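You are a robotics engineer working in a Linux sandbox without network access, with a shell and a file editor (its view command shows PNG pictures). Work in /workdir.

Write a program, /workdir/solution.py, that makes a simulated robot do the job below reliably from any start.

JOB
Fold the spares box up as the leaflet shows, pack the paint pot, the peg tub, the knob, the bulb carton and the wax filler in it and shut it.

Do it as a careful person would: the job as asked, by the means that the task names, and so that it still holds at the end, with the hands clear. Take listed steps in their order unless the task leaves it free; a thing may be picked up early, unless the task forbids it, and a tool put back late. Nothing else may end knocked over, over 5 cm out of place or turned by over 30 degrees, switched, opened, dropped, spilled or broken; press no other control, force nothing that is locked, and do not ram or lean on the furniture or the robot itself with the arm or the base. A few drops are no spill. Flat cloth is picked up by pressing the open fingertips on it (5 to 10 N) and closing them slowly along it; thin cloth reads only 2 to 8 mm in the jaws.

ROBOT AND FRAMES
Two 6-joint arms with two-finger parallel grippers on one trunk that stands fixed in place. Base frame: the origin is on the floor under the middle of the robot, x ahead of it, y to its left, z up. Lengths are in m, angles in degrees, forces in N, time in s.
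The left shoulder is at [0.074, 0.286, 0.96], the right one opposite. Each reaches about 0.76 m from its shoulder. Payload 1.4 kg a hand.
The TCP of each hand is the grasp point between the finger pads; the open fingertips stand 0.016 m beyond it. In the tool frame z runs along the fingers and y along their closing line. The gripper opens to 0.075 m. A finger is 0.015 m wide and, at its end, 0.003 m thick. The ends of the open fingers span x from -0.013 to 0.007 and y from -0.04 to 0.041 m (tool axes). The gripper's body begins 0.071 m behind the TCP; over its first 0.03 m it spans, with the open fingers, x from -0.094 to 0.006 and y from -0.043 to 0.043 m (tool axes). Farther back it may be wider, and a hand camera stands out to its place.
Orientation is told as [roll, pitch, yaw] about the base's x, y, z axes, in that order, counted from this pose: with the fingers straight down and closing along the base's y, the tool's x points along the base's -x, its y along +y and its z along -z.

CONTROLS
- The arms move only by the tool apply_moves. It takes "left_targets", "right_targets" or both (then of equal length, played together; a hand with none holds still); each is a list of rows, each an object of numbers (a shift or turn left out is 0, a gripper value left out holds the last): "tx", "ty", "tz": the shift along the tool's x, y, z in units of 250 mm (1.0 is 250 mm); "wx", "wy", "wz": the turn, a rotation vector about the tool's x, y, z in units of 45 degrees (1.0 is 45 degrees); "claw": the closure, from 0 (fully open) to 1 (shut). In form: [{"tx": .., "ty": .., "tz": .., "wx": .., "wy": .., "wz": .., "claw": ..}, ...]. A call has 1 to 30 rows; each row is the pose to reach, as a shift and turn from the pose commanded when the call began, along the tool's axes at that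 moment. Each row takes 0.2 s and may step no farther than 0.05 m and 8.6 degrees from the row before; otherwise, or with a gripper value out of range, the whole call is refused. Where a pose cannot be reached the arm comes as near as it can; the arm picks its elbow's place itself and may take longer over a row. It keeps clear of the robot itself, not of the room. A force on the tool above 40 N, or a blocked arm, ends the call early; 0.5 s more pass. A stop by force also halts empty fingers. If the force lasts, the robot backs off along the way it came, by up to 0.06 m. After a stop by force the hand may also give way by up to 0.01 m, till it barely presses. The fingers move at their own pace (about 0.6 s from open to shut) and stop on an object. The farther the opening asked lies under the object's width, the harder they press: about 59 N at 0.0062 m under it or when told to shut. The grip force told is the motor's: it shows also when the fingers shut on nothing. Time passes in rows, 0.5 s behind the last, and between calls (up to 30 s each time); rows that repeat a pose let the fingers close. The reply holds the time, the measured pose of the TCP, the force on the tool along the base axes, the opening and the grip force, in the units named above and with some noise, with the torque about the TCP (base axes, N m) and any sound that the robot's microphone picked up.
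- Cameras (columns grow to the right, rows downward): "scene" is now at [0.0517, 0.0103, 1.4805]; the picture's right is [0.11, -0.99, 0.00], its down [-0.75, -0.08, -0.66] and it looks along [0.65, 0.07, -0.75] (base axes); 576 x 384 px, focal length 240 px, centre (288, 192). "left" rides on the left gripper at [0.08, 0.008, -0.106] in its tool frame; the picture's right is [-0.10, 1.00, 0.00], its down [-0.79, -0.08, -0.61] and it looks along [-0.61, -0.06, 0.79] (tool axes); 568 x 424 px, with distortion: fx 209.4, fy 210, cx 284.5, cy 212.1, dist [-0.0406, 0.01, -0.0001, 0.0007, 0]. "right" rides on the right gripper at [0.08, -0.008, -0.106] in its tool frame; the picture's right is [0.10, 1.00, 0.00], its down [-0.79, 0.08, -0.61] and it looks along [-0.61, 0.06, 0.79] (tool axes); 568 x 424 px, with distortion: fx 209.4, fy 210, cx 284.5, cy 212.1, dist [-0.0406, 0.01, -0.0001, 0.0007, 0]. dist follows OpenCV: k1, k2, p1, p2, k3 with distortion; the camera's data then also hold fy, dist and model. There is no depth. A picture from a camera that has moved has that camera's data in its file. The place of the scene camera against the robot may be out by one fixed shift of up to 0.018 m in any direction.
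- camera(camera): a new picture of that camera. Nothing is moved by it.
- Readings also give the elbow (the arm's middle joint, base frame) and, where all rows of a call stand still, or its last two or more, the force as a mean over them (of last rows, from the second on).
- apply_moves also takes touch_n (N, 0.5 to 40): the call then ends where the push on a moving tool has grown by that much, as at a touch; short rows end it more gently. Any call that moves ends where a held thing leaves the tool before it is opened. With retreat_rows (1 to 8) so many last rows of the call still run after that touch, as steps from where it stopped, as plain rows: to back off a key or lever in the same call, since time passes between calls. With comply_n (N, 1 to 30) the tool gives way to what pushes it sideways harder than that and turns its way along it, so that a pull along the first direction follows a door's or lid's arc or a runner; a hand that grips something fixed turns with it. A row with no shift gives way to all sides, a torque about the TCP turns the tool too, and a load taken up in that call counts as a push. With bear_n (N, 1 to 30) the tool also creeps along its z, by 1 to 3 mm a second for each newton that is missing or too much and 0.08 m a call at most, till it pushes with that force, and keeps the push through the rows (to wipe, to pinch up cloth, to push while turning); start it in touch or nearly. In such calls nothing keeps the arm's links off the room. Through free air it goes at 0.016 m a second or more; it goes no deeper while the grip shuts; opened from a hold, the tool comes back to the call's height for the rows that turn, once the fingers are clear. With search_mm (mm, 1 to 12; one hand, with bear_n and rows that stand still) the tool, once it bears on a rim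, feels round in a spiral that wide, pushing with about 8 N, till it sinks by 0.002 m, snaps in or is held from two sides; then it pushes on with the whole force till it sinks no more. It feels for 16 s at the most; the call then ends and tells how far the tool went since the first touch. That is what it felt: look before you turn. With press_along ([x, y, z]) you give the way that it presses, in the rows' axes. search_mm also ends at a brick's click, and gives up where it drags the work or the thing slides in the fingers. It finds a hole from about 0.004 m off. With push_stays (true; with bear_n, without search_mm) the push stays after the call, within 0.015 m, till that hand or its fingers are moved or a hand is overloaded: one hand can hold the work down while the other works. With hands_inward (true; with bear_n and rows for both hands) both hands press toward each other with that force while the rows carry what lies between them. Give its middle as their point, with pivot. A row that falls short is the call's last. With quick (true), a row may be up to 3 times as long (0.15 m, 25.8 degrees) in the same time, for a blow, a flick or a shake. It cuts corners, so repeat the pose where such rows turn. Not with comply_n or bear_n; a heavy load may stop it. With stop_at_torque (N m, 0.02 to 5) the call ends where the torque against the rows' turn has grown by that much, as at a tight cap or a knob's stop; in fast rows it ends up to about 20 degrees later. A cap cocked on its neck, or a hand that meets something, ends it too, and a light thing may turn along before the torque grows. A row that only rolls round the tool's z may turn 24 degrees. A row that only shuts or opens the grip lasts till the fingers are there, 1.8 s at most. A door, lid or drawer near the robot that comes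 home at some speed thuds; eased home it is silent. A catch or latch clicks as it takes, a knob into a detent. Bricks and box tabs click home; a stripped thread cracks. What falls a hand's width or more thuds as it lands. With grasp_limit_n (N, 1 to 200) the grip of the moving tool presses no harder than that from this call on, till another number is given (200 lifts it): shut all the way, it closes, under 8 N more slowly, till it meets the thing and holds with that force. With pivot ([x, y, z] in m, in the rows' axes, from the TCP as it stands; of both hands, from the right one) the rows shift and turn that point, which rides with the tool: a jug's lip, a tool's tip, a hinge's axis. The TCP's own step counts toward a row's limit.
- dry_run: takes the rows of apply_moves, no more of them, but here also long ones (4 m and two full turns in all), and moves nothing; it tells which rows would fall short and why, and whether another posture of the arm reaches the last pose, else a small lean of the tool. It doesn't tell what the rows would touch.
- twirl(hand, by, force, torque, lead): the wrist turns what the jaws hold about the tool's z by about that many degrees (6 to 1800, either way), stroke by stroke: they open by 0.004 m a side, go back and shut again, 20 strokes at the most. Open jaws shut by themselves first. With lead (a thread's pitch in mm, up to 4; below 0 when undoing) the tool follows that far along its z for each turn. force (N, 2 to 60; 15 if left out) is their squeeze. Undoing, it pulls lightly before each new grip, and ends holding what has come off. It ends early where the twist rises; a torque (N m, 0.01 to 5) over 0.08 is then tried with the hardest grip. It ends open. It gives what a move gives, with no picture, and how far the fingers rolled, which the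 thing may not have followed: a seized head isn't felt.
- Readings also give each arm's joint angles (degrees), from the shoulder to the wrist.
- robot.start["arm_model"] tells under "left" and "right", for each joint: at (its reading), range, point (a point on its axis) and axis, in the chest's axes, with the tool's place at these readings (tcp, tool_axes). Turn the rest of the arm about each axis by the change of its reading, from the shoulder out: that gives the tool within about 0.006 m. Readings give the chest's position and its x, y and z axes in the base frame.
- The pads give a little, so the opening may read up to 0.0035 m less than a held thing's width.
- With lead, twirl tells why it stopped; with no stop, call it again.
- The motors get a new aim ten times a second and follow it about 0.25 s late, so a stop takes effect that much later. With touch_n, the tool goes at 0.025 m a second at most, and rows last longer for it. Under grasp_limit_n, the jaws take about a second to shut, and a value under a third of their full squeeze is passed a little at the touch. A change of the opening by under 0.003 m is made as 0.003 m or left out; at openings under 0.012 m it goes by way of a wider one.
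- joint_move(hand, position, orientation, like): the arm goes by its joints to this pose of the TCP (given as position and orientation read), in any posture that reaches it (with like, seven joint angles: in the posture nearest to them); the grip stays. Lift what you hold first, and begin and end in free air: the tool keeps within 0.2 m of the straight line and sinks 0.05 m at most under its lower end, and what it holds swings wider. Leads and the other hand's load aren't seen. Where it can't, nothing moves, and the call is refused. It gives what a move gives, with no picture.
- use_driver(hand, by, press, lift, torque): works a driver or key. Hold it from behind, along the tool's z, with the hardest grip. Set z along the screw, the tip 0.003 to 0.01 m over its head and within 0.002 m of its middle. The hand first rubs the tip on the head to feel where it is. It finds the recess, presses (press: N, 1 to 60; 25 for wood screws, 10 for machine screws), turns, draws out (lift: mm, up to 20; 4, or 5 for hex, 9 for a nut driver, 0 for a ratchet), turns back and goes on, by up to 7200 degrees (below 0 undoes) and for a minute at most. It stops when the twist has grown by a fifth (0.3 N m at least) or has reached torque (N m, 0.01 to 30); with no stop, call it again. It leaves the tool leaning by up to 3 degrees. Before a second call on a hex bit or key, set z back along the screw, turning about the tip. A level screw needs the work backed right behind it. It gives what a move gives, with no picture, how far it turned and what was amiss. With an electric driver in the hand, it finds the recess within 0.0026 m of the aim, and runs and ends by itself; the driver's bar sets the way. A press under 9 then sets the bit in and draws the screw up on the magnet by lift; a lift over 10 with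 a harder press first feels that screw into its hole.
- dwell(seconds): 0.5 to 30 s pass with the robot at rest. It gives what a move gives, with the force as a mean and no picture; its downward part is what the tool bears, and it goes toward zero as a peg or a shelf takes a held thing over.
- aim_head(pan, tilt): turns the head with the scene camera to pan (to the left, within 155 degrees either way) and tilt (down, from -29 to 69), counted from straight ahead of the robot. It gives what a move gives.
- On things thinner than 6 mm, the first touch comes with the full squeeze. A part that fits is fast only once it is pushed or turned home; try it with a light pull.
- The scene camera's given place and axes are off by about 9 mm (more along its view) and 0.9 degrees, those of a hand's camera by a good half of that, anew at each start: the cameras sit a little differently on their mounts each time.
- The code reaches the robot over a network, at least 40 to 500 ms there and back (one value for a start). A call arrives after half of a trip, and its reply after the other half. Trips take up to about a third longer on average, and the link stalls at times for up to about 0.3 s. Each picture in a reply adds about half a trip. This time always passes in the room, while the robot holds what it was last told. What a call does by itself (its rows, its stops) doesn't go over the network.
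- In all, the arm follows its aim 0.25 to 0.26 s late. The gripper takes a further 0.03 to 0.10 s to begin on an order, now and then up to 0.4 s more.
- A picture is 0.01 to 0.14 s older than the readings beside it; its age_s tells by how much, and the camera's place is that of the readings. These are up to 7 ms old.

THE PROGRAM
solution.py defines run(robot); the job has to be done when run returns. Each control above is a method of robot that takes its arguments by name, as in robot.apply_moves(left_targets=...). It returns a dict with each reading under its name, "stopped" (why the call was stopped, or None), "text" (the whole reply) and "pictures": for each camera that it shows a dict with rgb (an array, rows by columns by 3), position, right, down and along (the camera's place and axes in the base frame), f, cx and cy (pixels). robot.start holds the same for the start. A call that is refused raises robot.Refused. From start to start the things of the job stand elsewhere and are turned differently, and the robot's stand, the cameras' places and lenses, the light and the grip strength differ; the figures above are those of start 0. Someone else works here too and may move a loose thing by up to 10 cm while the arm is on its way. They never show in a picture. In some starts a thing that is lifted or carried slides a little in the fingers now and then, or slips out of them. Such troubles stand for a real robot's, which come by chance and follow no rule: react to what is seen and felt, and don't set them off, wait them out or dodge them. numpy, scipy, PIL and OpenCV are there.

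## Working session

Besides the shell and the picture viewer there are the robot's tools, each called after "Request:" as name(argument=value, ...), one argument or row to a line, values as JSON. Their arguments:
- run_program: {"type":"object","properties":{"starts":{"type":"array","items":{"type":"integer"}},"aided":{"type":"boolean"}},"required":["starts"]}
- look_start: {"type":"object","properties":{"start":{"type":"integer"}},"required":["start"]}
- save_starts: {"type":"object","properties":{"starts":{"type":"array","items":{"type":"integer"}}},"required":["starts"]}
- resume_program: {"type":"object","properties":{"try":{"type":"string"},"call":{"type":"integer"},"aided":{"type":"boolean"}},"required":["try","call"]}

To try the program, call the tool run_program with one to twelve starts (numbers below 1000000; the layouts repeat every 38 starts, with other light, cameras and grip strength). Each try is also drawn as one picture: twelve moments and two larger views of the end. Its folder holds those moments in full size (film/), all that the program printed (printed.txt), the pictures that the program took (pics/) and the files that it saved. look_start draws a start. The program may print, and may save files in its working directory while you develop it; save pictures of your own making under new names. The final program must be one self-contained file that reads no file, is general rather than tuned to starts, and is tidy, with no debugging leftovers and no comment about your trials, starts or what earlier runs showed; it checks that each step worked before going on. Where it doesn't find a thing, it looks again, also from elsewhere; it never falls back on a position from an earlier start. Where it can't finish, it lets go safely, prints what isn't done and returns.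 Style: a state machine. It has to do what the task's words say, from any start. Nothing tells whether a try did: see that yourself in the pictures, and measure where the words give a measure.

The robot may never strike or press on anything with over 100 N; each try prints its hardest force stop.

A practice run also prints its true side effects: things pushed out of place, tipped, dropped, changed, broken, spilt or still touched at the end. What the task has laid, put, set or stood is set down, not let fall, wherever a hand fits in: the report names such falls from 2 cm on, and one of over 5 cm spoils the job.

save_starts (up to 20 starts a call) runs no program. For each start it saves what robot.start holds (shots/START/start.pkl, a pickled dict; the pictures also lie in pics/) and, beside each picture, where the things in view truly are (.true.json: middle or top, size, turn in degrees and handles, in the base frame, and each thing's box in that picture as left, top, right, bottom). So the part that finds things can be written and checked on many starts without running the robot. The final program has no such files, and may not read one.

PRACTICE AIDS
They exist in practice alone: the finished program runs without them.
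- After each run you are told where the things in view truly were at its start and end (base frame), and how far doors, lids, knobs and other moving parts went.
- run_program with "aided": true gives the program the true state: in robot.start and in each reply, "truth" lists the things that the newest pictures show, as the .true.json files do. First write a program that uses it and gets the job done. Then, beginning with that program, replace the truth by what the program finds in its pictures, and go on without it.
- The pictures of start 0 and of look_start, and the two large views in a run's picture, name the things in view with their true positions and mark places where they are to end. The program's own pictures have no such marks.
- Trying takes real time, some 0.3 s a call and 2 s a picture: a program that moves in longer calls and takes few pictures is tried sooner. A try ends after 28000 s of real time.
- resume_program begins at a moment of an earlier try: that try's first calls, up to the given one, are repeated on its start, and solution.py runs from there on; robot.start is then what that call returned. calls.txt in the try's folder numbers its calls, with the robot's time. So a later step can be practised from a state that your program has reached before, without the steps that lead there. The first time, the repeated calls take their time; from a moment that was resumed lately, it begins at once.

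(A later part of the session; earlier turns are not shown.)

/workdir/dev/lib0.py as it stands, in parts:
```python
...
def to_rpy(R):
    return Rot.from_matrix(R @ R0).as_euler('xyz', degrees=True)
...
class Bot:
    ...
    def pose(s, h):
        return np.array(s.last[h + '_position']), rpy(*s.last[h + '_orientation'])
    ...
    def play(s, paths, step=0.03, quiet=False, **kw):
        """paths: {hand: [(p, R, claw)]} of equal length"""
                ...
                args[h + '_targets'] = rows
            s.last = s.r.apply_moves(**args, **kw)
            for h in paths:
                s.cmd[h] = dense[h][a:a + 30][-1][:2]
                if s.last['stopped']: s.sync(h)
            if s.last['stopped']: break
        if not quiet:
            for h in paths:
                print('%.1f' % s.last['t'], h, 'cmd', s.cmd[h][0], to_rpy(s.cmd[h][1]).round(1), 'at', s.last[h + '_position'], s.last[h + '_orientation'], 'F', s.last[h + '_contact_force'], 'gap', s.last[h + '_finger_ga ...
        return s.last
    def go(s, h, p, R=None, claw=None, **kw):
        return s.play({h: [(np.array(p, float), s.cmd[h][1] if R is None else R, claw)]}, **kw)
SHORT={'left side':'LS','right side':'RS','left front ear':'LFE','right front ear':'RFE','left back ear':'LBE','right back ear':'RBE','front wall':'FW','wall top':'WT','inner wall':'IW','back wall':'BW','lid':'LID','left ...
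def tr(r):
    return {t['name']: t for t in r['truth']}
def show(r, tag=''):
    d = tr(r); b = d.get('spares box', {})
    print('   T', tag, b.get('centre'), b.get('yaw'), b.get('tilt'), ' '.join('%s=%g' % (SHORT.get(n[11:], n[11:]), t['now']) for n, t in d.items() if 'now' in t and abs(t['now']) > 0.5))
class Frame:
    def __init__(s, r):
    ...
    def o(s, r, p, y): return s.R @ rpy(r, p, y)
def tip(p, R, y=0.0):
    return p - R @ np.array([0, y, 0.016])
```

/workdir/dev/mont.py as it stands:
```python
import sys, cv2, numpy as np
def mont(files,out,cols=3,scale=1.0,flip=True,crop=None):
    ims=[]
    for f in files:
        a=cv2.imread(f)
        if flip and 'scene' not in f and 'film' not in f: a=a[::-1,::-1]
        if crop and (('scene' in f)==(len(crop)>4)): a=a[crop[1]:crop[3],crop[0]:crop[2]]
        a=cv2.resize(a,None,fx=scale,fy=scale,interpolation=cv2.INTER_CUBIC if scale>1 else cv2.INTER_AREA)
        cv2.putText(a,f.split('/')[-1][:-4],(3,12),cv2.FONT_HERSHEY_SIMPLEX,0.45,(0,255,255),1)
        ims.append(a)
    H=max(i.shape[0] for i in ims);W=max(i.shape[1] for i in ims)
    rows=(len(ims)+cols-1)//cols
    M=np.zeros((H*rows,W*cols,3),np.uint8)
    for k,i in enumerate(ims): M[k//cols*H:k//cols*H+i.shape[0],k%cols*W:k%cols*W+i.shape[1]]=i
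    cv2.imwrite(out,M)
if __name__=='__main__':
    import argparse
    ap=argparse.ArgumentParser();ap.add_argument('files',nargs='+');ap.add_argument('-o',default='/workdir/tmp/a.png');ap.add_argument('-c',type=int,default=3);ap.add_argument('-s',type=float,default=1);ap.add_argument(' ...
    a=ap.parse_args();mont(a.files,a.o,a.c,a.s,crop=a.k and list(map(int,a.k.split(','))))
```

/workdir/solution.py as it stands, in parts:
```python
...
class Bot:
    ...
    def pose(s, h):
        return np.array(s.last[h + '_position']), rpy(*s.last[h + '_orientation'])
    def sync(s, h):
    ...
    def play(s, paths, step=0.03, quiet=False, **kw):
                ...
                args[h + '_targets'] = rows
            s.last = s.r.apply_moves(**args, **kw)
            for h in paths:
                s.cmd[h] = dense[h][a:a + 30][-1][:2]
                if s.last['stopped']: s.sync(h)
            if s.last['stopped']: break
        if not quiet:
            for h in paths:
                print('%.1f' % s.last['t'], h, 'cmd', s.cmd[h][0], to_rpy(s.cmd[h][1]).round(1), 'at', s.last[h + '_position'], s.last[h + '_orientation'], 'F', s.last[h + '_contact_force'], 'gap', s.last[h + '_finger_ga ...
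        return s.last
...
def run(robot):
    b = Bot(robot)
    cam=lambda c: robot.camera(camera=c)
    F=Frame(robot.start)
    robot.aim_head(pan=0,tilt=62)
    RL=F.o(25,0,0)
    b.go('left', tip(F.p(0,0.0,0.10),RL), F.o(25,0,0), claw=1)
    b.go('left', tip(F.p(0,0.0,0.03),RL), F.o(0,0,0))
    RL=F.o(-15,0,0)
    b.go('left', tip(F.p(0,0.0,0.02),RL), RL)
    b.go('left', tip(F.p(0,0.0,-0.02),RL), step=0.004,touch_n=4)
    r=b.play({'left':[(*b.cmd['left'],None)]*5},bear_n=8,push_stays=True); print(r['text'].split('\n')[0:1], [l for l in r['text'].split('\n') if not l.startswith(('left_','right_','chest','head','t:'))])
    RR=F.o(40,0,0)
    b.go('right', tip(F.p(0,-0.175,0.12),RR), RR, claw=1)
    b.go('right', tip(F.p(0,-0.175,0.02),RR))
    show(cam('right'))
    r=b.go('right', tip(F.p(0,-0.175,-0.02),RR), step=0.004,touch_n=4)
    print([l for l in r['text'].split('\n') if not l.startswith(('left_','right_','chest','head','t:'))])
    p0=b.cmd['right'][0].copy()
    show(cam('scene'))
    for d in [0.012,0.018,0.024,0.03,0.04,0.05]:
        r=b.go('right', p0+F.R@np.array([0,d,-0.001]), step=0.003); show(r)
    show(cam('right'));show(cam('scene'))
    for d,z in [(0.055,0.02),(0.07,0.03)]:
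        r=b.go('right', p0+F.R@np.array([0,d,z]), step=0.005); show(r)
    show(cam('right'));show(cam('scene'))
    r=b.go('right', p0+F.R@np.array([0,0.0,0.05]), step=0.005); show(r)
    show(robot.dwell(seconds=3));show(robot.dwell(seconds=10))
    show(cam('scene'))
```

```bash
cd /workdir; cat > dev/fake.py <<'E'
"""ideal kinematic stand-in: python3 dev/fake.py START"""
import sys, pickle, json, runpy, copy, numpy as np
from scipy.spatial.transform import Rotation as Rot
R0=np.diag([-1.,1,-1])
class Fake:
    class Refused(Exception): pass
    def __init__(s,st):
        s.start=pickle.load(open(f'/workdir/shots/{st}/start.pkl','rb'))
        d={}
        for c in ['scene','left','right']:
            for t in json.load(open(f'/workdir/shots/{st}/pics/000_{c}.true.json'))['things']: d[t['name']]=t
        s.start['truth']=list(d.values()); s.s=dict(s.start)
    def rep(s,stopped=None):
        s.s['t']+=1; r=dict(s.s); r['stopped']=stopped; return r
    def apply_moves(s,left_targets=None,right_targets=None,**kw):
        st=None
        for h,rows in (('left',left_targets),('right',right_targets)):
            if not rows: continue
            assert len(rows)<=30
            p0=np.array(s.s[h+'_position']);R=Rot.from_euler('xyz',s.s[h+'_orientation'],degrees=True).as_matrix()@R0
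            for r in rows:
                p=p0+R@np.array([r.get(k,0) for k in('tx','ty','tz')])*.25
                Q=R@Rot.from_rotvec(np.array([r.get(k,0) for k in('wx','wy','wz')])*45,degrees=True).as_matrix()
                s.s[h+'_position']=list(p.round(5));s.s[h+'_orientation']=list(Rot.from_matrix(Q@R0).as_euler('xyz',degrees=True).round(3))
                if 'claw' in r: s.s[h+'_finger_gap']=0.075*(1-r['claw'])
                if 'touch_n' in kw and (p+Q[:,2]*0.016)[2]<0.74: st='touch';break
        return s.rep(st)
    def __getattr__(s,n): return lambda **k: s.rep()
runpy.run_path(sys.argv[2] if len(sys.argv)>2 else '/workdir/solution.py')['run'](Fake(int(sys.argv[1])))
E
sed -i 's/RL=F.o(25,0,0)/RL=F.o(-15,0,0)/; s/F.p(0,0.0,0.10),RL), F.o(25,0,0)/F.p(0,0.0,0.10),RL), RL/; /F.p(0,0.0,0.03),RL/d' solution.py; python3 dev/fake.py 7 | cut -c1-150 | tail -5
```

```text
23.0 right cmd [ 0.3801 -0.1826  0.7983] [40.  0.  5.] at [np.float64(0.38015), np.float64(-0.18258), np.float64(0.79826)] [np.float64(40.0), np.float
   T  [0.364, 0.002, 0.741] -85.0 0 
   T  [0.364, 0.002, 0.741] -85.0 0 
   T  [0.364, 0.002, 0.741] -85.0 0 
   T  [0.364, 0.002, 0.741] -85.0 0 
```

Request:
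run_program(
  starts=[7],
  aided=true,
)

```text
start 7: the program ran to its end; ended at 43 s after 26 calls; force stops 0; side effects: spares is still touched; picture: runs/007_start7/film.png
truly, at the start (base frame, m): spares box middle [0.364, 0.002, 0.741], turned -85.0 degrees; paint pot middle [0.453, -0.379, 0.77], turned -139.0 degrees; spares box inside top [0.366, 0.002, 0.743], turned -85.0 degrees; peg tub middle [0.376, -0.417, 0.765], turned -139.0 degrees; knob middle [0.396, -0.313, 0.766], turned -139.0 degrees; bulb carton middle [0.315, -0.344, 0.768], turned -131.0 degrees; wax filler middle [0.314, -0.248, 0.762], turned -144.0 degrees; spares box front wall middle [0.264, -0.008, 0.741], turned to -0.0 degrees (shut 90.0, open 0.0); spares box wall top middle [0.238, -0.01, 0.741], turned to -0.0 degrees (shut 90.0, open 0.0); spares box inner wall middle [0.211, -0.013, 0.741], turned to 0.0 degrees (shut 90.0, open 0.0); spares box right front ear middle [0.275, -0.137, 0.741], turned to -0.0 degrees (shut 90.0, open 0.0); spares board middle [0.361, -0.337, 0.746], turned -139.0 degrees; spares box left front ear middle [0.25, 0.122, 0.741], turned to -0.0 degrees (shut 90.0, open 0.0); spares box right side middle [0.377, -0.128, 0.741], turned to 0.0 degrees (shut 90.0, open 0.0); spares box left side middle [0.352, 0.132, 0.741], turned to 0.0 degrees (shut 90.0, open 0.0); spares box back wall middle [0.464, 0.011, 0.741], turned to -0.0 degrees (shut 90.0, open 0.0)
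truly, at the end (base frame, m): spares box middle [0.365, 0.001, 0.741], turned -85.0 degrees; paint pot middle [0.453, -0.379, 0.77], turned -139.0 degrees; spares box inside top [0.367, 0.001, 0.743], turned -85.0 degrees; peg tub middle [0.376, -0.417, 0.765], turned -139.0 degrees; knob middle [0.396, -0.313, 0.766], turned -139.0 degrees; bulb carton middle [0.315, -0.344, 0.768], turned -131.0 degrees; wax filler middle [0.314, -0.248, 0.762], turned -144.0 degrees; spares box right side middle [0.377, -0.128, 0.742], turned to 1.1 degrees (shut 90.0, open 0.0); spares box back wall middle [0.465, 0.011, 0.742], turned to 0.0 degrees (shut 90.0, open 0.0); spares box front wall middle [0.265, -0.008, 0.742], turned to 0.0 degrees (shut 90.0, open 0.0); spares box left side middle [0.353, 0.131, 0.742], turned to 0.0 degrees (shut 90.0, open 0.0); spares box right back ear middle [0.477, -0.119, 0.742], turned to 0.0 degrees (shut 90.0, open 0.0); spares box wall top middle [0.239, -0.011, 0.742], turned to -0.0 degrees (shut 90.0, open 0.0); spares box right front ear middle [0.275, -0.138, 0.742], turned to 0.0 degrees (shut 90.0, open 0.0); spares box inner wall middle [0.212, -0.013, 0.742], turned to -0.0 degrees (shut 90.0, open 0.0); spares box left back ear middle [0.452, 0.14, 0.742], turned to 0.0 degrees (shut 90.0, open 0.0)
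truly, parts that move: spares box front wall turns from 90 (shut) to 0 (open) degrees: -0 at the start, -0 to -0 on the way, 0 at the end; spares box wall top turns from 90 (shut) to 0 (open) degrees: -0 at the start, -0 to -0 on the way, -0 at the end; spares box inner wall turns from 90 (shut) to 0 (open) degrees: 0 at the start, 0 to 0 on the way, -0 at the end; spares box right front ear turns from 90 (shut) to 0 (open) degrees: -0 at the start, -0 to -0 on the way, 0 at the end; spares box left front ear turns from 90 (shut) to 0 (open) degrees: -0 at the start, -0 to -0 on the way, 0 at the end; spares box right side turns from 90 (shut) to 0 (open) degrees: 0 at the start, 0 to 2.2 on the way, 1.1 at the end; spares box left side turns from 90 (shut) to 0 (open) degrees: 0 at the start, 0 to 0 on the way, 0 at the end; spares box back wall turns from 90 (shut) to 0 (open) degrees: -0 at the start, -0 to -0 on the way, 0 at the end
, -0.1835, 0.7734] [39.7, -0.2, 5.0] F [-0.2, 0.1, 1.3] gap 0.0 
   T  [0.365, 0.001, 0.741] -85.0 0 
13.8 right cmd [ 0.3808 -0.1839  0.7469] [39.8  0.3  4.9] at [0.3808, -0.1839, 0.7469] [39.8, 0.3, 4.9] F [-0.5, -0.3, -0.1] gap 0.0 stopped in row 9 (right hand): the force on the tool changed by as much as was asked; the commanded pose now lies on the row's line, as far along as the tool got
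["right joints allow a turn about the tool's z of: [120.0, -120.0]", "stopped in row 9 (right hand): the force on the tool changed by as much as was asked; the commanded pose now lies on the row's line, as far along as the tool got"]
   T  [0.365, 0.001, 0.741] -85.0 0 
15.6 right cmd [ 0.3798 -0.1719  0.7459] [39.8  0.3  4.9] at [0.3819, -0.176, 0.7468] [39.7, 0.2, 4.4] F [2.9, -1.8, 0.0] gap 0.0 
   T  [0.365, 0.001, 0.741] -85.0 0 
16.6 right cmd [ 0.3792 -0.166   0.7459] [39.8  0.3  4.9] at [0.3824, -0.1704, 0.7471] [39.7, -0.2, 4.4] F [2.5, -2.4, 0.2] gap 0.0 
   T  [0.365, 0.001, 0.741] -85.0 0 
17.6 right cmd [ 0.3787 -0.16    0.7459] [39.8  0.3  4.9] at [0.3816, -0.1617, 0.7472] [39.6, -0.3, 4.7] F [1.6, -0.2, -1.0] gap 0.0 
   T  [0.365, 0.001, 0.741] -85.0 0 
18.5 right cmd [ 0.3782 -0.154   0.7459] [39.8  0.3  4.9] at [0.3813, -0.1591, 0.747] [39.6, 0.1, 4.0] F [1.3, -3.4, 3.0] gap 0.0 
   T  [0.365, 0.001, 0.741] -85.0 0 
19.9 right cmd [ 0.3773 -0.1441  0.7459] [39.8  0.3  4.9] at [0.3814, -0.1573, 0.7476] [38.6, -0.1, 3.7] F [1.2, -8.6, 4.6] gap 0.0 
   T  [0.365, 0.001, 0.741] -85.0 0 
21.3 right cmd [ 0.3764 -0.1341  0.7459] [39.8  0.3  4.9] at [0.3814, -0.1563, 0.7477] [37.3, 0.3, 3.1] F [0.4, -11.5, 6.2] gap 0.0 
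   T  [0.365, 0.001, 0.741] -85.0 0 
   T  [0.365, 0.001, 0.741] -85.0 0 
   T  [0.365, 0.001, 0.741] -85.0 0 
23.2 right cmd [ 0.376  -0.1291  0.7669] [39.8  0.3  4.9] at [0.3823, -0.1548, 0.7525] [34.2, -0.7, 3.8] F [1.5, -8.6, -1.9] gap 0.0 
   T  [0.365, 0.002, 0.741] -85.0 0 RS=2.2
24.6 right cmd [ 0.3747 -0.1142  0.7769] [39.8  0.3  4.9] at [0.3736, -0.1166, 0.7717] [38.8, 0.4, 4.8] F [0.1, -0.2, -0.3] gap 0.0 
   T  [0.365, 0.002, 0.741] -85.0 0 RS=1.1
   T  [0.365, 0.002, 0.741] -85.0 0 RS=1.1
   T  [0.365, 0.002, 0.741] -85.0 0 RS=1.1
28.4 right cmd [ 0.3808 -0.1839  0.7969] [39.8  0.3  4.9] at [0.3786, -0.184, 0.793] [39.5, 0.5, 4.9] F [-0.3, 0.7, 0.0] gap 0.0 
   T  [0.365, 0.002, 0.741] -85.0 0 RS=1.1
   T  [0.365, 0.001, 0.741] -85.0 0 RS=1.1
   T  [0.365, 0.001, 0.741] -85.0 0 RS=1.1
   T  [0.365, 0.001, 0.741] -85.0 0 RS=1.1
```

```bash
cd /workdir; head -12 runs/007_start7/printed.txt | cut -c1-400; ls runs/007_start7/pics/*.png; cd runs/007_start7/pics; python3 /workdir/dev/mont.py $(ls *_right.png | tail -3) -c 3
```

```text
2.8 left cmd [0.3636 0.0061 0.8555] [-15.   0.   5.] at [0.3648, 0.0064, 0.8558] [-15.0, -0.4, 5.3] F [1.5, -1.1, 0.6] gap 0.0 
4.0 left cmd [0.3636 0.0061 0.7755] [-15.   0.   5.] at [0.3642, 0.0056, 0.7777] [-15.0, -0.5, 5.2] F [0.3, -1.4, 0.7] gap 0.0 
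6.0 left cmd [0.3642 0.0058 0.7605] [-14.9  -0.4   5.2] at [0.3642, 0.0058, 0.7605] [-14.9, -0.4, 5.2] F [1.3, -0.5, 0.2] gap 0.0 stopped in row 7 (left hand): the force on the tool changed by as much as was asked; the commanded pose now lies on the row's line, as far along as the tool got
7.6 left cmd [0.3642 0.0058 0.7605] [-14.9  -0.4   5.2] at [0.3642, 0.004, 0.7594] [-14.9, 0.0, 5.1] F [-1.5, 2.5, 6.2] gap 0.0 
['t: 7.6'] ["left joints allow a turn about the tool's z of: [170.0, -70.0]"]
10.0 right cmd [ 0.3801 -0.1826  0.8723] [40.  0.  5.] at [0.3784, -0.1842, 0.8731] [39.7, 0.1, 5.0] F [-1.8, -0.5, -0.1] gap 0.0 
11.4 right cmd [ 0.3801 -0.1826  0.7723] [40.  0.  5.] at [0.3825, -0.1835, 0.7734] [39.7, -0.2, 5.0] F [-0.2, 0.1, 1.3] gap 0.0 
   T  [0.365, 0.001, 0.741] -85.0 0 
13.8 right cmd [ 0.3808 -0.1839  0.7469] [39.8  0.3  4.9] at [0.3808, -0.1839, 0.7469] [39.8, 0.3, 4.9] F [-0.5, -0.3, -0.1] gap 0.0 stopped in row 9 (right hand): the force on the tool changed by as much as was asked; the commanded pose now lies on the row's line, as far along as the tool got
["right joints allow a turn about the tool's z of: [120.0, -120.0]", "stopped in row 9 (right hand): the force on the tool changed by as much as was asked; the commanded pose now lies on the row's line, as far along as the tool got"]
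   T  [0.365, 0.001, 0.741] -85.0 0 
15.6 right cmd [ 0.3798 -0.1719  0.7459] [39.8  0.3  4.9] at [0.3819, -0.176, 0.7468] [39.7, 0.2, 4.4] F [2.9, -1.8, 0.0] gap 0.0 
runs/007_start7/pics/000_left.png
runs/007_start7/pics/000_right.png
runs/007_start7/pics/000_scene.png
runs/007_start7/pics/010_right.png
runs/007_start7/pics/012_scene.png
runs/007_start7/pics/020_right.png
runs/007_start7/pics/021_scene.png
runs/007_start7/pics/024_right.png
runs/007_start7/pics/025_scene.png
runs/007_start7/pics/031_scene.png
```

View /workdir/tmp/a.png

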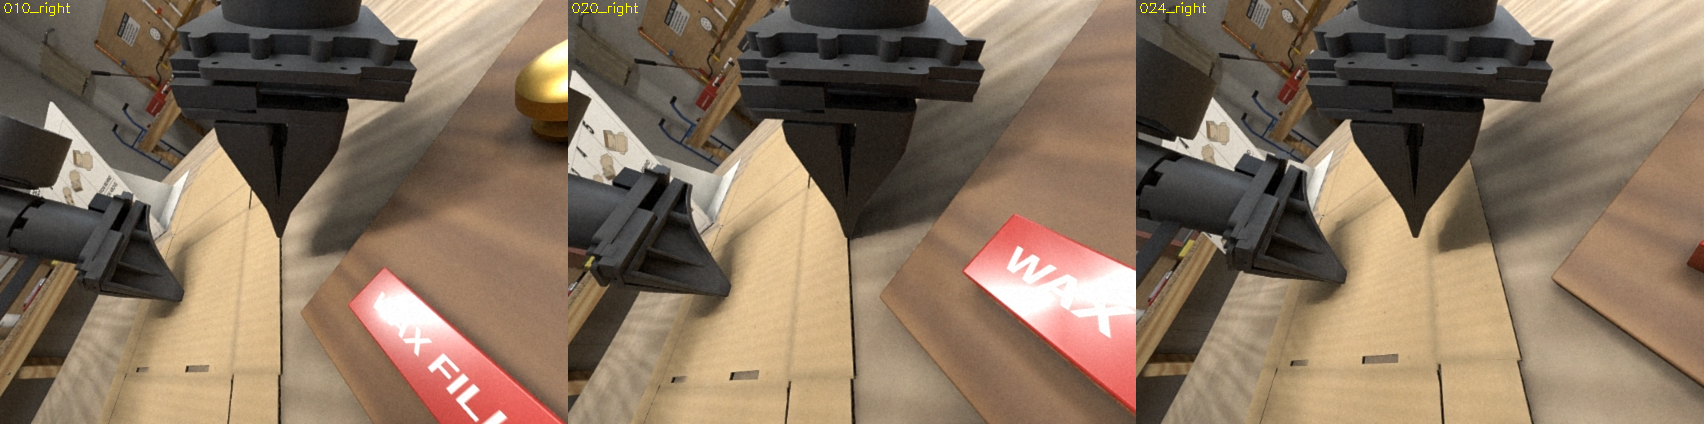

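```bash
cd /workdir; cat >> dev/lib0.py <<'E'
import builtins
_LOG=open('log.txt','w')
def print(*a):
    builtins.print(*a, file=_LOG); _LOG.flush()
def extra(r):
    t=[l for l in r['text'].split('\n') if not l.startswith(('left_','right_','chest','head','t:','left joints','right joints','stopped in'))]
    if t: print('   X',t)
E
sed -i "s/s.last\['stopped'\] or '')/(s.last['stopped'] or '')[:60])/" dev/lib0.py
cat dev/lib0.py - > solution.py <<'E'
def run(robot):
    b = Bot(robot)
    cam=lambda c: robot.camera(camera=c)
    F=Frame(robot.start)
    robot.aim_head(pan=0,tilt=62)
    RL=F.o(-15,0,0)
    b.go('left', tip(F.p(0,0.04,0.10),RL), RL, claw=1)
    b.go('left', tip(F.p(0,0.04,0.02),RL), RL)
    b.go('left', tip(F.p(0,0.04,-0.02),RL), step=0.004,touch_n=4)
    r=b.play({'left':[(*b.cmd['left'],None)]*5},bear_n=10,push_stays=True)
    RR=F.o(12,0,0)
    b.go('right', tip(F.p(0,-0.175,0.12),RR), RR, claw=1)
    b.go('right', tip(F.p(0,-0.175,0.02),RR))
    r=b.go('right', tip(F.p(0,-0.175,-0.02),RR), step=0.004,touch_n=4)
    p0=b.cmd['right'][0].copy()
    show(cam('scene'))
    def at(y,z,**k):
        r=b.go('right', p0+F.R@np.array([0,y+0.175,z]), step=0.004,**k); show(r); extra(r)
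    at(-0.145,-0.001); show(cam('right'))
    at(-0.143,0.006); at(-0.142,0.012); show(cam('right'))
    at(-0.138,0.018); at(-0.13,0.024); show(cam('right'))
    at(-0.14,0.03); at(-0.165,0.02); show(robot.dwell(seconds=3))
    at(-0.165,0.008); at(-0.14,0.01); at(-0.125,0.025); at(-0.112,0.033); show(cam('right'))
    at(-0.15,0.02); show(robot.dwell(seconds=3))
    at(-0.112,0.033); at(-0.095,0.036); show(cam('right'))
    at(-0.15,0.02); show(robot.dwell(seconds=3))
    at(-0.112,0.033); at(-0.095,0.036);at(-0.08,0.028); show(cam('right'))
    at(-0.1,0.036);at(-0.15,0.02); show(robot.dwell(seconds=3))
    at(-0.112,0.033); at(-0.095,0.036);at(-0.08,0.028);at(-0.07,0.018); show(cam('right'))
    at(-0.1,0.036);at(-0.15,0.02); show(robot.dwell(seconds=3));show(robot.dwell(seconds=20))
    show(cam('scene'))
E
python3 dev/fake.py 7
```

```text
(no output)
```

Request:
run_program(
  starts=[7],
  aided=true,
)

```text
start 7: the program ran to its end; ended at 104 s after 49 calls; force stops 0; side effects: spares is still touched; picture: runs/008_start7/film.png
truly, at the start (base frame, m): spares box middle [0.364, 0.002, 0.741], turned -85.0 degrees; paint pot middle [0.453, -0.379, 0.77], turned -139.0 degrees; spares box inside top [0.366, 0.002, 0.743], turned -85.0 degrees; peg tub middle [0.376, -0.417, 0.765], turned -139.0 degrees; knob middle [0.396, -0.313, 0.766], turned -139.0 degrees; bulb carton middle [0.315, -0.344, 0.768], turned -131.0 degrees; wax filler middle [0.314, -0.248, 0.762], turned -144.0 degrees; spares box front wall middle [0.264, -0.008, 0.741], turned to -0.0 degrees (shut 90.0, open 0.0); spares box wall top middle [0.238, -0.01, 0.741], turned to -0.0 degrees (shut 90.0, open 0.0); spares box inner wall middle [0.211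, -0.013, 0.741], turned to 0.0 degrees (shut 90.0, open 0.0); spares box right front ear middle [0.275, -0.137, 0.741], turned to -0.0 degrees (shut 90.0, open 0.0); spares board middle [0.361, -0.337, 0.746], turned -139.0 degrees; spares box left front ear middle [0.25, 0.122, 0.741], turned to -0.0 degrees (shut 90.0, open 0.0); spares box right side middle [0.377, -0.128, 0.741], turned to 0.0 degrees (shut 90.0, open 0.0); spares box left side middle [0.352, 0.132, 0.741], turned to 0.0 degrees (shut 90.0, open 0.0); spares box back wall middle [0.464, 0.011, 0.741], turned to -0.0 degrees (shut 90.0, open 0.0)
truly, at the end (base frame, m): spares box middle [0.365, 0.0, 0.741], turned -85.0 degrees; paint pot middle [0.453, -0.379, 0.77], turned -139.0 degrees; spares box inside top [0.367, 0.0, 0.743], turned -85.0 degrees; peg tub middle [0.376, -0.417, 0.765], turned -139.0 degrees; knob middle [0.396, -0.313, 0.766], turned -139.0 degrees; bulb carton middle [0.315, -0.344, 0.768], turned -131.0 degrees; wax filler middle [0.314, -0.248, 0.762], turned -144.0 degrees; spares box right side middle [0.377, -0.13, 0.741], turned to 0.0 degrees (shut 90.0, open 0.0); spares box left side middle [0.353, 0.129, 0.741], turned to 0.0 degrees (shut 90.0, open 0.0); spares box right back ear middle [0.476, -0.121, 0.742], turned to 0.0 degrees (shut 90.0, open 0.0); spares box back wall middle [0.465, 0.009, 0.741], turned to 0.0 degrees (shut 90.0, open 0.0); spares box right front ear middle [0.275, -0.139, 0.742], turned to 0.0 degrees (shut 90.0, open 0.0); spares box front wall middle [0.265, -0.009, 0.741], turned to -0.0 degrees (shut 90.0, open 0.0); spares box left back ear middle [0.452, 0.138, 0.741], turned to 0.0 degrees (shut 90.0, open 0.0); spares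 box left front ear middle [0.251, 0.12, 0.742], turned to -0.0 degrees (shut 90.0, open 0.0); spares box wall top middle [0.238, -0.012, 0.742], turned to -0.0 degrees (shut 90.0, open 0.0)
truly, parts that move: spares box front wall turns from 90 (shut) to 0 (open) degrees: -0 at the start, -0 to -0 on the way, -0 at the end; spares box wall top turns from 90 (shut) to 0 (open) degrees: -0 at the start, -0 to -0 on the way, -0 at the end; spares box inner wall turns from 90 (shut) to 0 (open) degrees: 0 at the start, 0 to 0 on the way, -0 at the end; spares box right front ear turns from 90 (shut) to 0 (open) degrees: -0 at the start, -0 to -0 on the way, 0 at the end; spares box left front ear turns from 90 (shut) to 0 (open) degrees: -0 at the start, -0 to -0 on the way, -0 at the end; spares box right side turns from 90 (shut) to 0 (open) degrees: 0 at the start, 0 to 0 on the way, 0 at the end; spares box left side turns from 90 (shut) to 0 (open) degrees: 0 at the start, 0 to 0 on the way, 0 at the end; spares box back wall turns from 90 (shut) to 0 (open) degrees: -0 at the start, -0 to -0 on the way, 0 at the end
```

```bash
cd /workdir; R=$(ls -d runs/* | tail -1); ls $R; cut -c1-170 $R/log.txt | sed 's/\[0.36[0-9], 0.00[0-9], 0.741\] -85.0 0//' | tail -n +7
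```

```text
calls.txt
film
film.png
log.txt
pics
printed.txt
solution.py
13.8 right cmd [ 0.381  -0.1764  0.7536] [11.7 -0.4  5.1] at [0.381, -0.1764, 0.7536] [11.7, -0.4, 5.1] F [0.5, 0.1, 0.6] gap 0.0 stopped in row 8 (right hand): the force
   T   
16.1 right cmd [ 0.3784 -0.1465  0.7526] [11.7 -0.4  5.1] at [0.3777, -0.1518, 0.7541] [11.0, -0.2, 5.2] F [-0.8, -3.0, 0.4] gap 0.0 
   T   
   T   
17.2 right cmd [ 0.3782 -0.1445  0.7596] [11.7 -0.4  5.1] at [0.3758, -0.1523, 0.7557] [10.6, 0.3, 5.3] F [0.4, -2.1, 2.4] gap 0.0 
   T   
18.2 right cmd [ 0.3781 -0.1435  0.7656] [11.7 -0.4  5.1] at [0.3768, -0.1472, 0.7611] [11.0, 0.0, 5.3] F [1.2, -0.4, -0.3] gap 0.0 
   T   
   T   
19.3 right cmd [ 0.3778 -0.1395  0.7716] [11.7 -0.4  5.1] at [0.3751, -0.1422, 0.7673] [11.0, 0.0, 5.2] F [1.0, -0.3, -0.9] gap 0.0 
   T   
20.5 right cmd [ 0.3771 -0.1316  0.7776] [11.7 -0.4  5.1] at [0.3749, -0.1343, 0.7727] [11.1, 0.0, 5.2] F [0.3, 0.0, -1.2] gap 0.0 
   T   
   T   
21.8 right cmd [ 0.3779 -0.1415  0.7836] [11.7 -0.4  5.1] at [0.3775, -0.1413, 0.7809] [11.4, -0.2, 5.1] F [2.5, 1.3, -1.7] gap 0.0 
   T   
23.8 right cmd [ 0.3801 -0.1664  0.7736] [11.7 -0.4  5.1] at [0.3789, -0.1653, 0.7742] [11.3, -0.1, 5.1] F [-0.2, 0.8, 0.6] gap 0.0 
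   T   
   T   
28.6 right cmd [ 0.3801 -0.1664  0.7616] [11.7 -0.4  5.1] at [0.3804, -0.1655, 0.764] [11.4, -0.4, 5.1] F [-0.2, 0.3, 0.3] gap 0.0 
   T   
30.5 right cmd [ 0.3779 -0.1415  0.7636] [11.7 -0.4  5.1] at [0.3766, -0.1426, 0.765] [11.5, -0.4, 5.2] F [-0.4, 0.3, 0.1] gap 0.0 
   T   
32.3 right cmd [ 0.3766 -0.1266  0.7786] [11.7 -0.4  5.1] at [0.3744, -0.1281, 0.7747] [11.5, 0.2, 5.2] F [-0.7, -0.6, -0.4] gap 0.0 
   T   
33.7 right cmd [ 0.3755 -0.1136  0.7866] [11.7 -0.4  5.1] at [0.3722, -0.1146, 0.7824] [11.6, 0.2, 5.2] F [-1.8, -1.2, -1.6] gap 0.0 
   T   
   T   
36.6 right cmd [ 0.3788 -0.1515  0.7736] [11.7 -0.4  5.1] at [0.377, -0.1505, 0.7733] [11.4, 0.1, 5.1] F [0.3, -0.3, 0.7] gap 0.0 
   T   
   T   
43.0 right cmd [ 0.3755 -0.1136  0.7866] [11.7 -0.4  5.1] at [0.3738, -0.1146, 0.7839] [11.7, 0.0, 5.2] F [-1.2, -0.3, 0.5] gap 0.0 
   T   
44.6 right cmd [ 0.374  -0.0967  0.7896] [11.7 -0.4  5.1] at [0.3746, -0.0962, 0.7907] [12.1, -0.5, 5.2] F [-0.5, -1.0, -0.4] gap 0.0 
   T   
   T   
48.3 right cmd [ 0.3788 -0.1515  0.7736] [11.7 -0.4  5.1] at [0.3778, -0.1504, 0.7732] [11.4, 0.0, 5.1] F [0.1, -0.5, -0.8] gap 0.0 
   T   
   T   
54.7 right cmd [ 0.3755 -0.1136  0.7866] [11.7 -0.4  5.1] at [0.3744, -0.1143, 0.7849] [11.7, 0.0, 5.2] F [-0.9, -0.1, 0.5] gap 0.0 
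   T   
56.3 right cmd [ 0.374  -0.0967  0.7896] [11.7 -0.4  5.1] at [0.3749, -0.0965, 0.791] [12.1, -0.6, 5.3] F [-1.1, -0.6, -0.4] gap 0.0 
   T   
57.9 right cmd [ 0.3727 -0.0818  0.7816] [11.7 -0.4  5.1] at [0.3713, -0.0827, 0.7831] [12.0, 0.1, 5.3] F [-2.1, -1.7, 1.8] gap 0.0 
   T   
   T   
59.8 right cmd [ 0.3745 -0.1017  0.7896] [11.7 -0.4  5.1] at [0.373, -0.0995, 0.7869] [11.9, 0.1, 5.1] F [1.9, 0.7, -2.0] gap 0.0 
   T  [0.365, 0.0, 0.741] -85.0 0 
63.2 right cmd [ 0.3788 -0.1515  0.7736] [11.7 -0.4  5.1] at [0.3769, -0.1507, 0.7721] [11.4, 0.1, 5.1] F [0.1, 0.4, 0.7] gap 0.0 
   T  [0.365, 0.0, 0.741] -85.0 0 
   T  [0.365, 0.0, 0.741] -85.0 0 
69.5 right cmd [ 0.3755 -0.1136  0.7866] [11.7 -0.4  5.1] at [0.3736, -0.1148, 0.7831] [11.7, 0.0, 5.2] F [-0.3, -1.2, -0.1] gap 0.0 
   T  [0.365, 0.0, 0.741] -85.0 0 
71.2 right cmd [ 0.374  -0.0967  0.7896] [11.7 -0.4  5.1] at [0.374, -0.0964, 0.7897] [12.1, -0.5, 5.3] F [-0.8, 0.2, 0.2] gap 0.0 
   T  [0.365, 0.0, 0.741] -85.0 0 
72.7 right cmd [ 0.3727 -0.0818  0.7816] [11.7 -0.4  5.1] at [0.371, -0.0822, 0.7833] [12.1, 0.0, 5.3] F [-1.1, -0.5, 0.5] gap 0.0 
   T  [0.365, 0.0, 0.741] -85.0 0 
74.1 right cmd [ 0.3718 -0.0718  0.7716] [11.7 -0.4  5.1] at [0.3688, -0.072, 0.7732] [12.1, 0.1, 5.3] F [-1.0, -0.9, 0.0] gap 0.0 
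   T  [0.365, 0.0, 0.741] -85.0 0 
   T  [0.365, 0.0, 0.741] -85.0 0 
76.6 right cmd [ 0.3745 -0.1017  0.7896] [11.7 -0.4  5.1] at [0.3739, -0.098, 0.7865] [11.9, -0.1, 5.1] F [0.9, -0.2, -0.3] gap 0.0 
   T  [0.365, 0.0, 0.741] -85.0 0 
80.0 right cmd [ 0.3788 -0.1515  0.7736] [11.7 -0.4  5.1] at [0.3792, -0.1499, 0.7732] [11.5, -0.1, 5.1] F [0.1, 0.4, 0.4] gap 0.0 
   T  [0.365, 0.0, 0.741] -85.0 0 
   T  [0.365, 0.0, 0.741] -85.0 0 
   T  [0.365, 0.0, 0.741] -85.0 0 
   T  [0.365, 0.0, 0.741] -85.0 0 
```

```bash
cd /workdir; python3 - <<'E'
s=open('dev/lib0.py').read()
s=s.replace("""print('%.1f' % s.last['t'], h, 'cmd', s.cmd[h][0], to_rpy(s.cmd[h][1]).round(1), 'at', s.last[h + '_position'], s.last[h + '_orientation'], 'F', s.last[h + '_contact_force'], 'gap', s.last[h + '_finger_gap'], (s.last['stopped'] or '')[:60])""",
"""p, R = s.pose(h)
                print('%.0f' % s.last['t'], h[0], (p * 1000).round().astype(int), 'lag', ((s.cmd[h][0] - p) * 1000).round().astype(int), Rot.from_matrix(s.cmd[h][1] @ R.T).as_rotvec(degrees=True).round().astype(int), 'F', np.round(s.last[h + '_contact_force']).astype(int), 'g%.1f' % (1000 * s.last[h + '_finger_gap']), (s.last['stopped'] or '')[11:50], *([state(s.last)] if 'truth' in s.last else []))""")
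s=s.replace("""def show(r, tag=''):
    d = tr(r); b = d.get('spares box', {})
    print('   T', tag, b.get('centre'), b.get('yaw'), b.get('tilt'), ' '.join('%s=%g' % (SHORT.get(n[11:], n[11:]), t['now']) for n, t in d.items() if 'now' in t and abs(t['now']) > 0.5))
""","""_B=[None]
def state(r):
    d = tr(r); b = d.get('spares box', {}); k = (b.get('centre'), b.get('yaw'), b.get('tilt')); out = ''
    if b and k != _B[0]: _B[0] = k; out = str(k) + ' '
    return out + ' '.join('%s=%.0f' % (SHORT.get(n[11:], n[11:]), t['now']) for n, t in sorted(d.items()) if 'now' in t and abs(t['now']) > 0.5)
def ang(r, k):
    return next((t['now'] for n, t in tr(r).items() if SHORT.get(n[11:]) == k), None)
def show(r, tag=''):
    print('   T', tag, state(r))
""")
open('dev/lib0.py','w').write(s)
E
cat dev/lib0.py - > solution.py <<'E'
def run(robot):
    b = Bot(robot)
    cam=lambda c: robot.camera(camera=c)
    F=Frame(robot.start)
    robot.aim_head(pan=0,tilt=62)
    RL=F.o(-15,0,0)
    b.go('left', tip(F.p(0,0.04,0.10),RL), RL, claw=1,quiet=True)
    b.go('left', tip(F.p(0,0.04,0.02),RL), RL,quiet=True)
    b.go('left', tip(F.p(0,0.04,-0.02),RL), step=0.004,touch_n=4,quiet=True)
    r=b.play({'left':[(*b.cmd['left'],None)]*5},bear_n=15,push_stays=True)
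    for tilt,push in [(10,0.012),(25,0.012),(40,0.012),(10,0.025),(25,0.025),(40,0.025)]:
        print('=== tilt',tilt,push)
        RR=F.o(tilt,0,0)
        b.go('right', tip(F.p(0,-0.172,0.08),RR,-0.0375), RR, claw=0,quiet=True)
        b.go('right', tip(F.p(0,-0.172,0.02),RR,-0.0375),quiet=True)
        r=b.go('right', tip(F.p(0,-0.172,-0.02),RR,-0.0375), step=0.004,touch_n=4)
        p0=b.cmd['right'][0].copy()
        def at(y,z,**k):
            r=b.go('right', p0+F.R@np.array([0,y+0.172,z]), step=0.004,**k); extra(r); return r
        at(-0.154+push,-0.002); cam('right')
        at(-0.154+push,0.008); r=at(-0.154+push,0.016); 
        if (ang(r,'RS') or 0)>8: break
        at(-0.154+push,0.04,quiet=True)
    cam('right')
    at(-0.13,0.026); at(-0.12,0.033); cam('right')
    at(-0.16,0.01); show(robot.dwell(seconds=3))
    at(-0.125,0.025,quiet=True);at(-0.105,0.035); cam('right')
    at(-0.13,0.025); show(robot.dwell(seconds=3))
    at(-0.105,0.035,quiet=True); at(-0.085,0.03); cam('right')
    at(-0.13,0.025); show(robot.dwell(seconds=3))
    at(-0.105,0.035,quiet=True); at(-0.085,0.03,quiet=True);at(-0.072,0.02); cam('right')
    at(-0.1,0.03,quiet=True);at(-0.13,0.025); show(robot.dwell(seconds=3));show(robot.dwell(seconds=20))
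E
python3 dev/fake.py 7
```

```text
(no output)
```

Request:
run_program(
  starts=[7],
  aided=true,
)

```text
start 7: the program ran to its end; ended at 140 s after 77 calls; force stops 0; side effects: spares is still touched; picture: runs/009_start7/film.png
truly, at the start (base frame, m): spares box middle [0.364, 0.002, 0.741], turned -85.0 degrees; paint pot middle [0.453, -0.379, 0.77], turned -139.0 degrees; spares box inside top [0.366, 0.002, 0.743], turned -85.0 degrees; peg tub middle [0.376, -0.417, 0.765], turned -139.0 degrees; knob middle [0.396, -0.313, 0.766], turned -139.0 degrees; bulb carton middle [0.315, -0.344, 0.768], turned -131.0 degrees; wax filler middle [0.314, -0.248, 0.762], turned -144.0 degrees; spares box front wall middle [0.264, -0.008, 0.741], turned to -0.0 degrees (shut 90.0, open 0.0); spares box wall top middle [0.238, -0.01, 0.741], turned to -0.0 degrees (shut 90.0, open 0.0); spares box inner wall middle [0.211, -0.013, 0.741], turned to 0.0 degrees (shut 90.0, open 0.0); spares box right front ear middle [0.275, -0.137, 0.741], turned to -0.0 degrees (shut 90.0, open 0.0); spares board middle [0.361, -0.337, 0.746], turned -139.0 degrees; spares box left front ear middle [0.25, 0.122, 0.741], turned to -0.0 degrees (shut 90.0, open 0.0); spares box right side middle [0.377, -0.128, 0.741], turned to 0.0 degrees (shut 90.0, open 0.0); spares box left side middle [0.352, 0.132, 0.741], turned to 0.0 degrees (shut 90.0, open 0.0); spares box back wall middle [0.464, 0.011, 0.741], turned to -0.0 degrees (shut 90.0, open 0.0)
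truly, at the end (base frame, m): spares box middle [0.365, -0.003, 0.741], turned -85.0 degrees; paint pot middle [0.453, -0.379, 0.77], turned -139.0 degrees; spares box inside top [0.367, -0.003, 0.743], turned -85.0 degrees; peg tub middle [0.376, -0.417, 0.765], turned -139.0 degrees; knob middle [0.396, -0.313, 0.766], turned -139.0 degrees; bulb carton middle [0.315, -0.344, 0.768], turned -131.0 degrees; wax filler middle [0.314, -0.248, 0.762], turned -144.0 degrees; spares box right side middle [0.377, -0.133, 0.742], turned to 1.1 degrees (shut 90.0, open 0.0); spares box left side middle [0.354, 0.127, 0.742], turned to 0.0 degrees (shut 90.0, open 0.0); spares box back wall middle [0.465, 0.006, 0.741], turned to 0.0 degrees (shut 90.0, open 0.0); spares box front wall middle [0.265, -0.012, 0.741], turned to -0.0 degrees (shut 90.0, open 0.0); spares box right back ear middle [0.476, -0.124, 0.742], turned to 0.0 degrees (shut 90.0, open 0.0); spares box right front ear middle [0.275, -0.141, 0.742], turned to -0.0 degrees (shut 90.0, open 0.0); spares box left back ear middle [0.453, 0.135, 0.742], turned to 0.0 degrees (shut 90.0, open 0.0); spares box left front ear middle [0.252, 0.118, 0.742], turned to -0.0 degrees (shut 90.0, open 0.0); spares box wall top middle [0.239, -0.014, 0.742], turned to -0.0 degrees (shut 90.0, open 0.0)
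truly, parts that move: spares box front wall turns from 90 (shut) to 0 (open) degrees: -0 at the start, -0 to -0 on the way, -0 at the end; spares box wall top turns from 90 (shut) to 0 (open) degrees: -0 at the start, -0 to -0 on the way, -0 at the end; spares box inner wall turns from 90 (shut) to 0 (open) degrees: 0 at the start, 0 to 0 on the way, -0 at the end; spares box right front ear turns from 90 (shut) to 0 (open) degrees: -0 at the start, -0 to -0 on the way, -0 at the end; spares box left front ear turns from 90 (shut) to 0 (open) degrees: -0 at the start, -0 to -0 on the way, -0 at the end; spares box right side turns from 90 (shut) to 0 (open) degrees: 0 at the start, 0 to 2.3 on the way, 1.1 at the end; spares box left side turns from 90 (shut) to 0 (open) degrees: 0 at the start, 0 to 0 on the way, 0 at the end; spares box back wall turns from 90 (shut) to 0 (open) degrees: -0 at the start, -0 to -0 on the way, 0 at the end
```

```bash
cd /workdir; R=$(ls -d runs/* | tail -1); cut -c1-170 $R/log.txt
```

```text
8 l [360  44 759] lag [1 2 2] [ 1 -1  0] F [-2  4  9] g0.0  ([0.365, 0.002, 0.741], -85.0, 0) 
=== tilt 10 0.012
14 r [ 377 -136  762] lag [0 0 0] [0 0 0] F [-1  0  0] g75.0 row 8 (right hand): the force on the to ([0.365, 0.001, 0.741], -85.0, 0) 
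16 r [ 374 -112  761] lag [ 0  6 -2] [1 0 0] F [-1 -3  1] g75.0  
17 r [ 373 -112  765] lag [1 5 5] [1 0 0] F [ 2  1 -1] g75.0  RS=1
18 r [ 374 -109  773] lag [0 3 5] [1 0 0] F [2 0 0] g75.0  RS=1
=== tilt 25 0.012
24 r [ 377 -141  769] lag [0 0 0] [0 0 0] F [-1 -1  0] g75.0 row 8 (right hand): the force on the to RS=1
26 r [ 374 -120  767] lag [ 1  9 -1] [2 0 0] F [-1 -2  3] g75.0  
28 r [ 373 -120  769] lag [2 9 8] [2 0 0] F [ 0 -1  0] g75.0  
29 r [ 373 -115  780] lag [1 4 5] [1 0 0] F [ 1  1 -1] g75.0  
=== tilt 40 0.012
35 r [ 377 -150  773] lag [0 0 0] [0 0 0] F [0 0 0] g75.0 row 8 (right hand): the force on the to ([0.365, 0.0, 0.741], -85.0, 0) 
37 r [ 380 -130  773] lag [-6  9 -2] [1 1 1] F [ 1 -2  1] g75.0  
38 r [ 376 -128  775] lag [-2  8  6] [1 0 1] F [ 2 -1  0] g75.0  
40 r [ 374 -124  783] lag [0 4 5] [1 0 0] F [ 0  0 -1] g75.0  
=== tilt 10 0.025
46 r [ 377 -136  762] lag [0 0 0] [0 0 0] F [0 0 1] g75.0 row 8 (right hand): the force on the to 
49 r [ 374 -111  760] lag [-1 19  1] [4 0 0] F [ 0 -5  3] g75.0  
50 r [ 374 -111  762] lag [-1 18  8] [4 0 0] F [ 0 -4 -1] g75.0  RS=2
51 r [ 371 -100  773] lag [2 7 5] [2 0 0] F [0 0 0] g75.0  RS=1
=== tilt 25 0.025
57 r [ 376 -142  768] lag [0 0 0] [0 0 0] F [ 2  1 -2] g75.0 row 8 (right hand): the force on the to RS=1
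60 r [ 375 -119  767] lag [-2 20  0] [3 1 1] F [-2 -6  5] g75.0  ([0.365, -0.001, 0.741], -85.0, 0) RS=1
61 r [ 375 -119  768] lag [-2 20  9] [3 0 1] F [ 0 -4  0] g75.0  RS=2
62 r [ 372 -105  779] lag [1 6 6] [1 0 0] F [ 2  1 -2] g75.0  RS=1
=== tilt 40 0.025
69 r [ 378 -153  773] lag [0 0 0] [0 0 0] F [ 2  0 -1] g74.9 row 9 (right hand): the force on the to RS=1
71 r [ 380 -128  772] lag [-5 18 -1] [3 0 2] F [ 1 -9  7] g75.0  RS=1
73 r [ 379 -128  773] lag [-5 17  8] [4 1 1] F [ 1 -6  1] g75.0  RS=1
74 r [ 378 -127  776] lag [-3 17 13] [4 1 1] F [ 2 -5 -1] g75.0  RS=2
77 r [ 374 -112  799] lag [1 1 0] [1 0 0] F [ 0 -1  0] g75.0  RS=1
78 r [ 370 -103  800] lag [3 2 6] [ 1 -1  0] F [ 1  0 -1] g75.0  RS=1
82 r [ 376 -140  783] lag [ 1 -1  0] [0 0 0] F [ 0  1 -1] g75.0  RS=1
   T  RS=1
90 r [367 -87 804] lag [5 0 4] [ 0 -1  0] F [1 0 0] g75.0  ([0.365, -0.002, 0.741], -85.0, 0) RS=1
92 r [ 374 -109  799] lag [ 0 -2 -1] [0 0 0] F [-1  0  0] g75.0  RS=1
   T  RS=1
99 r [367 -67 804] lag [ 3  0 -1] [0 0 0] F [0 0 0] g75.0  RS=1
102 r [ 374 -110  798] lag [ 0 -1  0] [0 0 0] F [-1  0  0] g75.0  RS=1
   T  RS=1
111 r [367 -54 794] lag [ 2  0 -1] [0 0 0] F [ 0 -1  1] g75.0  RS=1
116 r [ 375 -110  797] lag [ 0 -1  1] [0 0 0] F [-1  1  1] g75.0  RS=1
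   T  RS=1
   T  ([0.365, -0.003, 0.741], -85.0, 0) RS=1
```

```bash
cd /workdir; cd runs/009_start7/pics; python3 /workdir/dev/mont.py $(ls *_right.png | tail -n +2 | head -6) -c 3 -s 3.5 -k 270,170,410,280; python3 -c "
import cv2
a=cv2.imread('/workdir/runs/007_start7/pics/020_right.png')[::-1,::-1][170:330,0:200]
b=cv2.imread('/workdir/runs/007_start7/pics/020_right.png')[::-1,::-1][100:260,190:390]
import numpy as np
cv2.imwrite('/workdir/tmp/b.png',cv2.resize(np.clip((np.hstack([a,b])/255.)**0.55*255,0,255).astype('uint8'),None,fx=3.6,fy=3.6,interpolation=cv2.INTER_CUBIC))"
```

```text
(no output)
```

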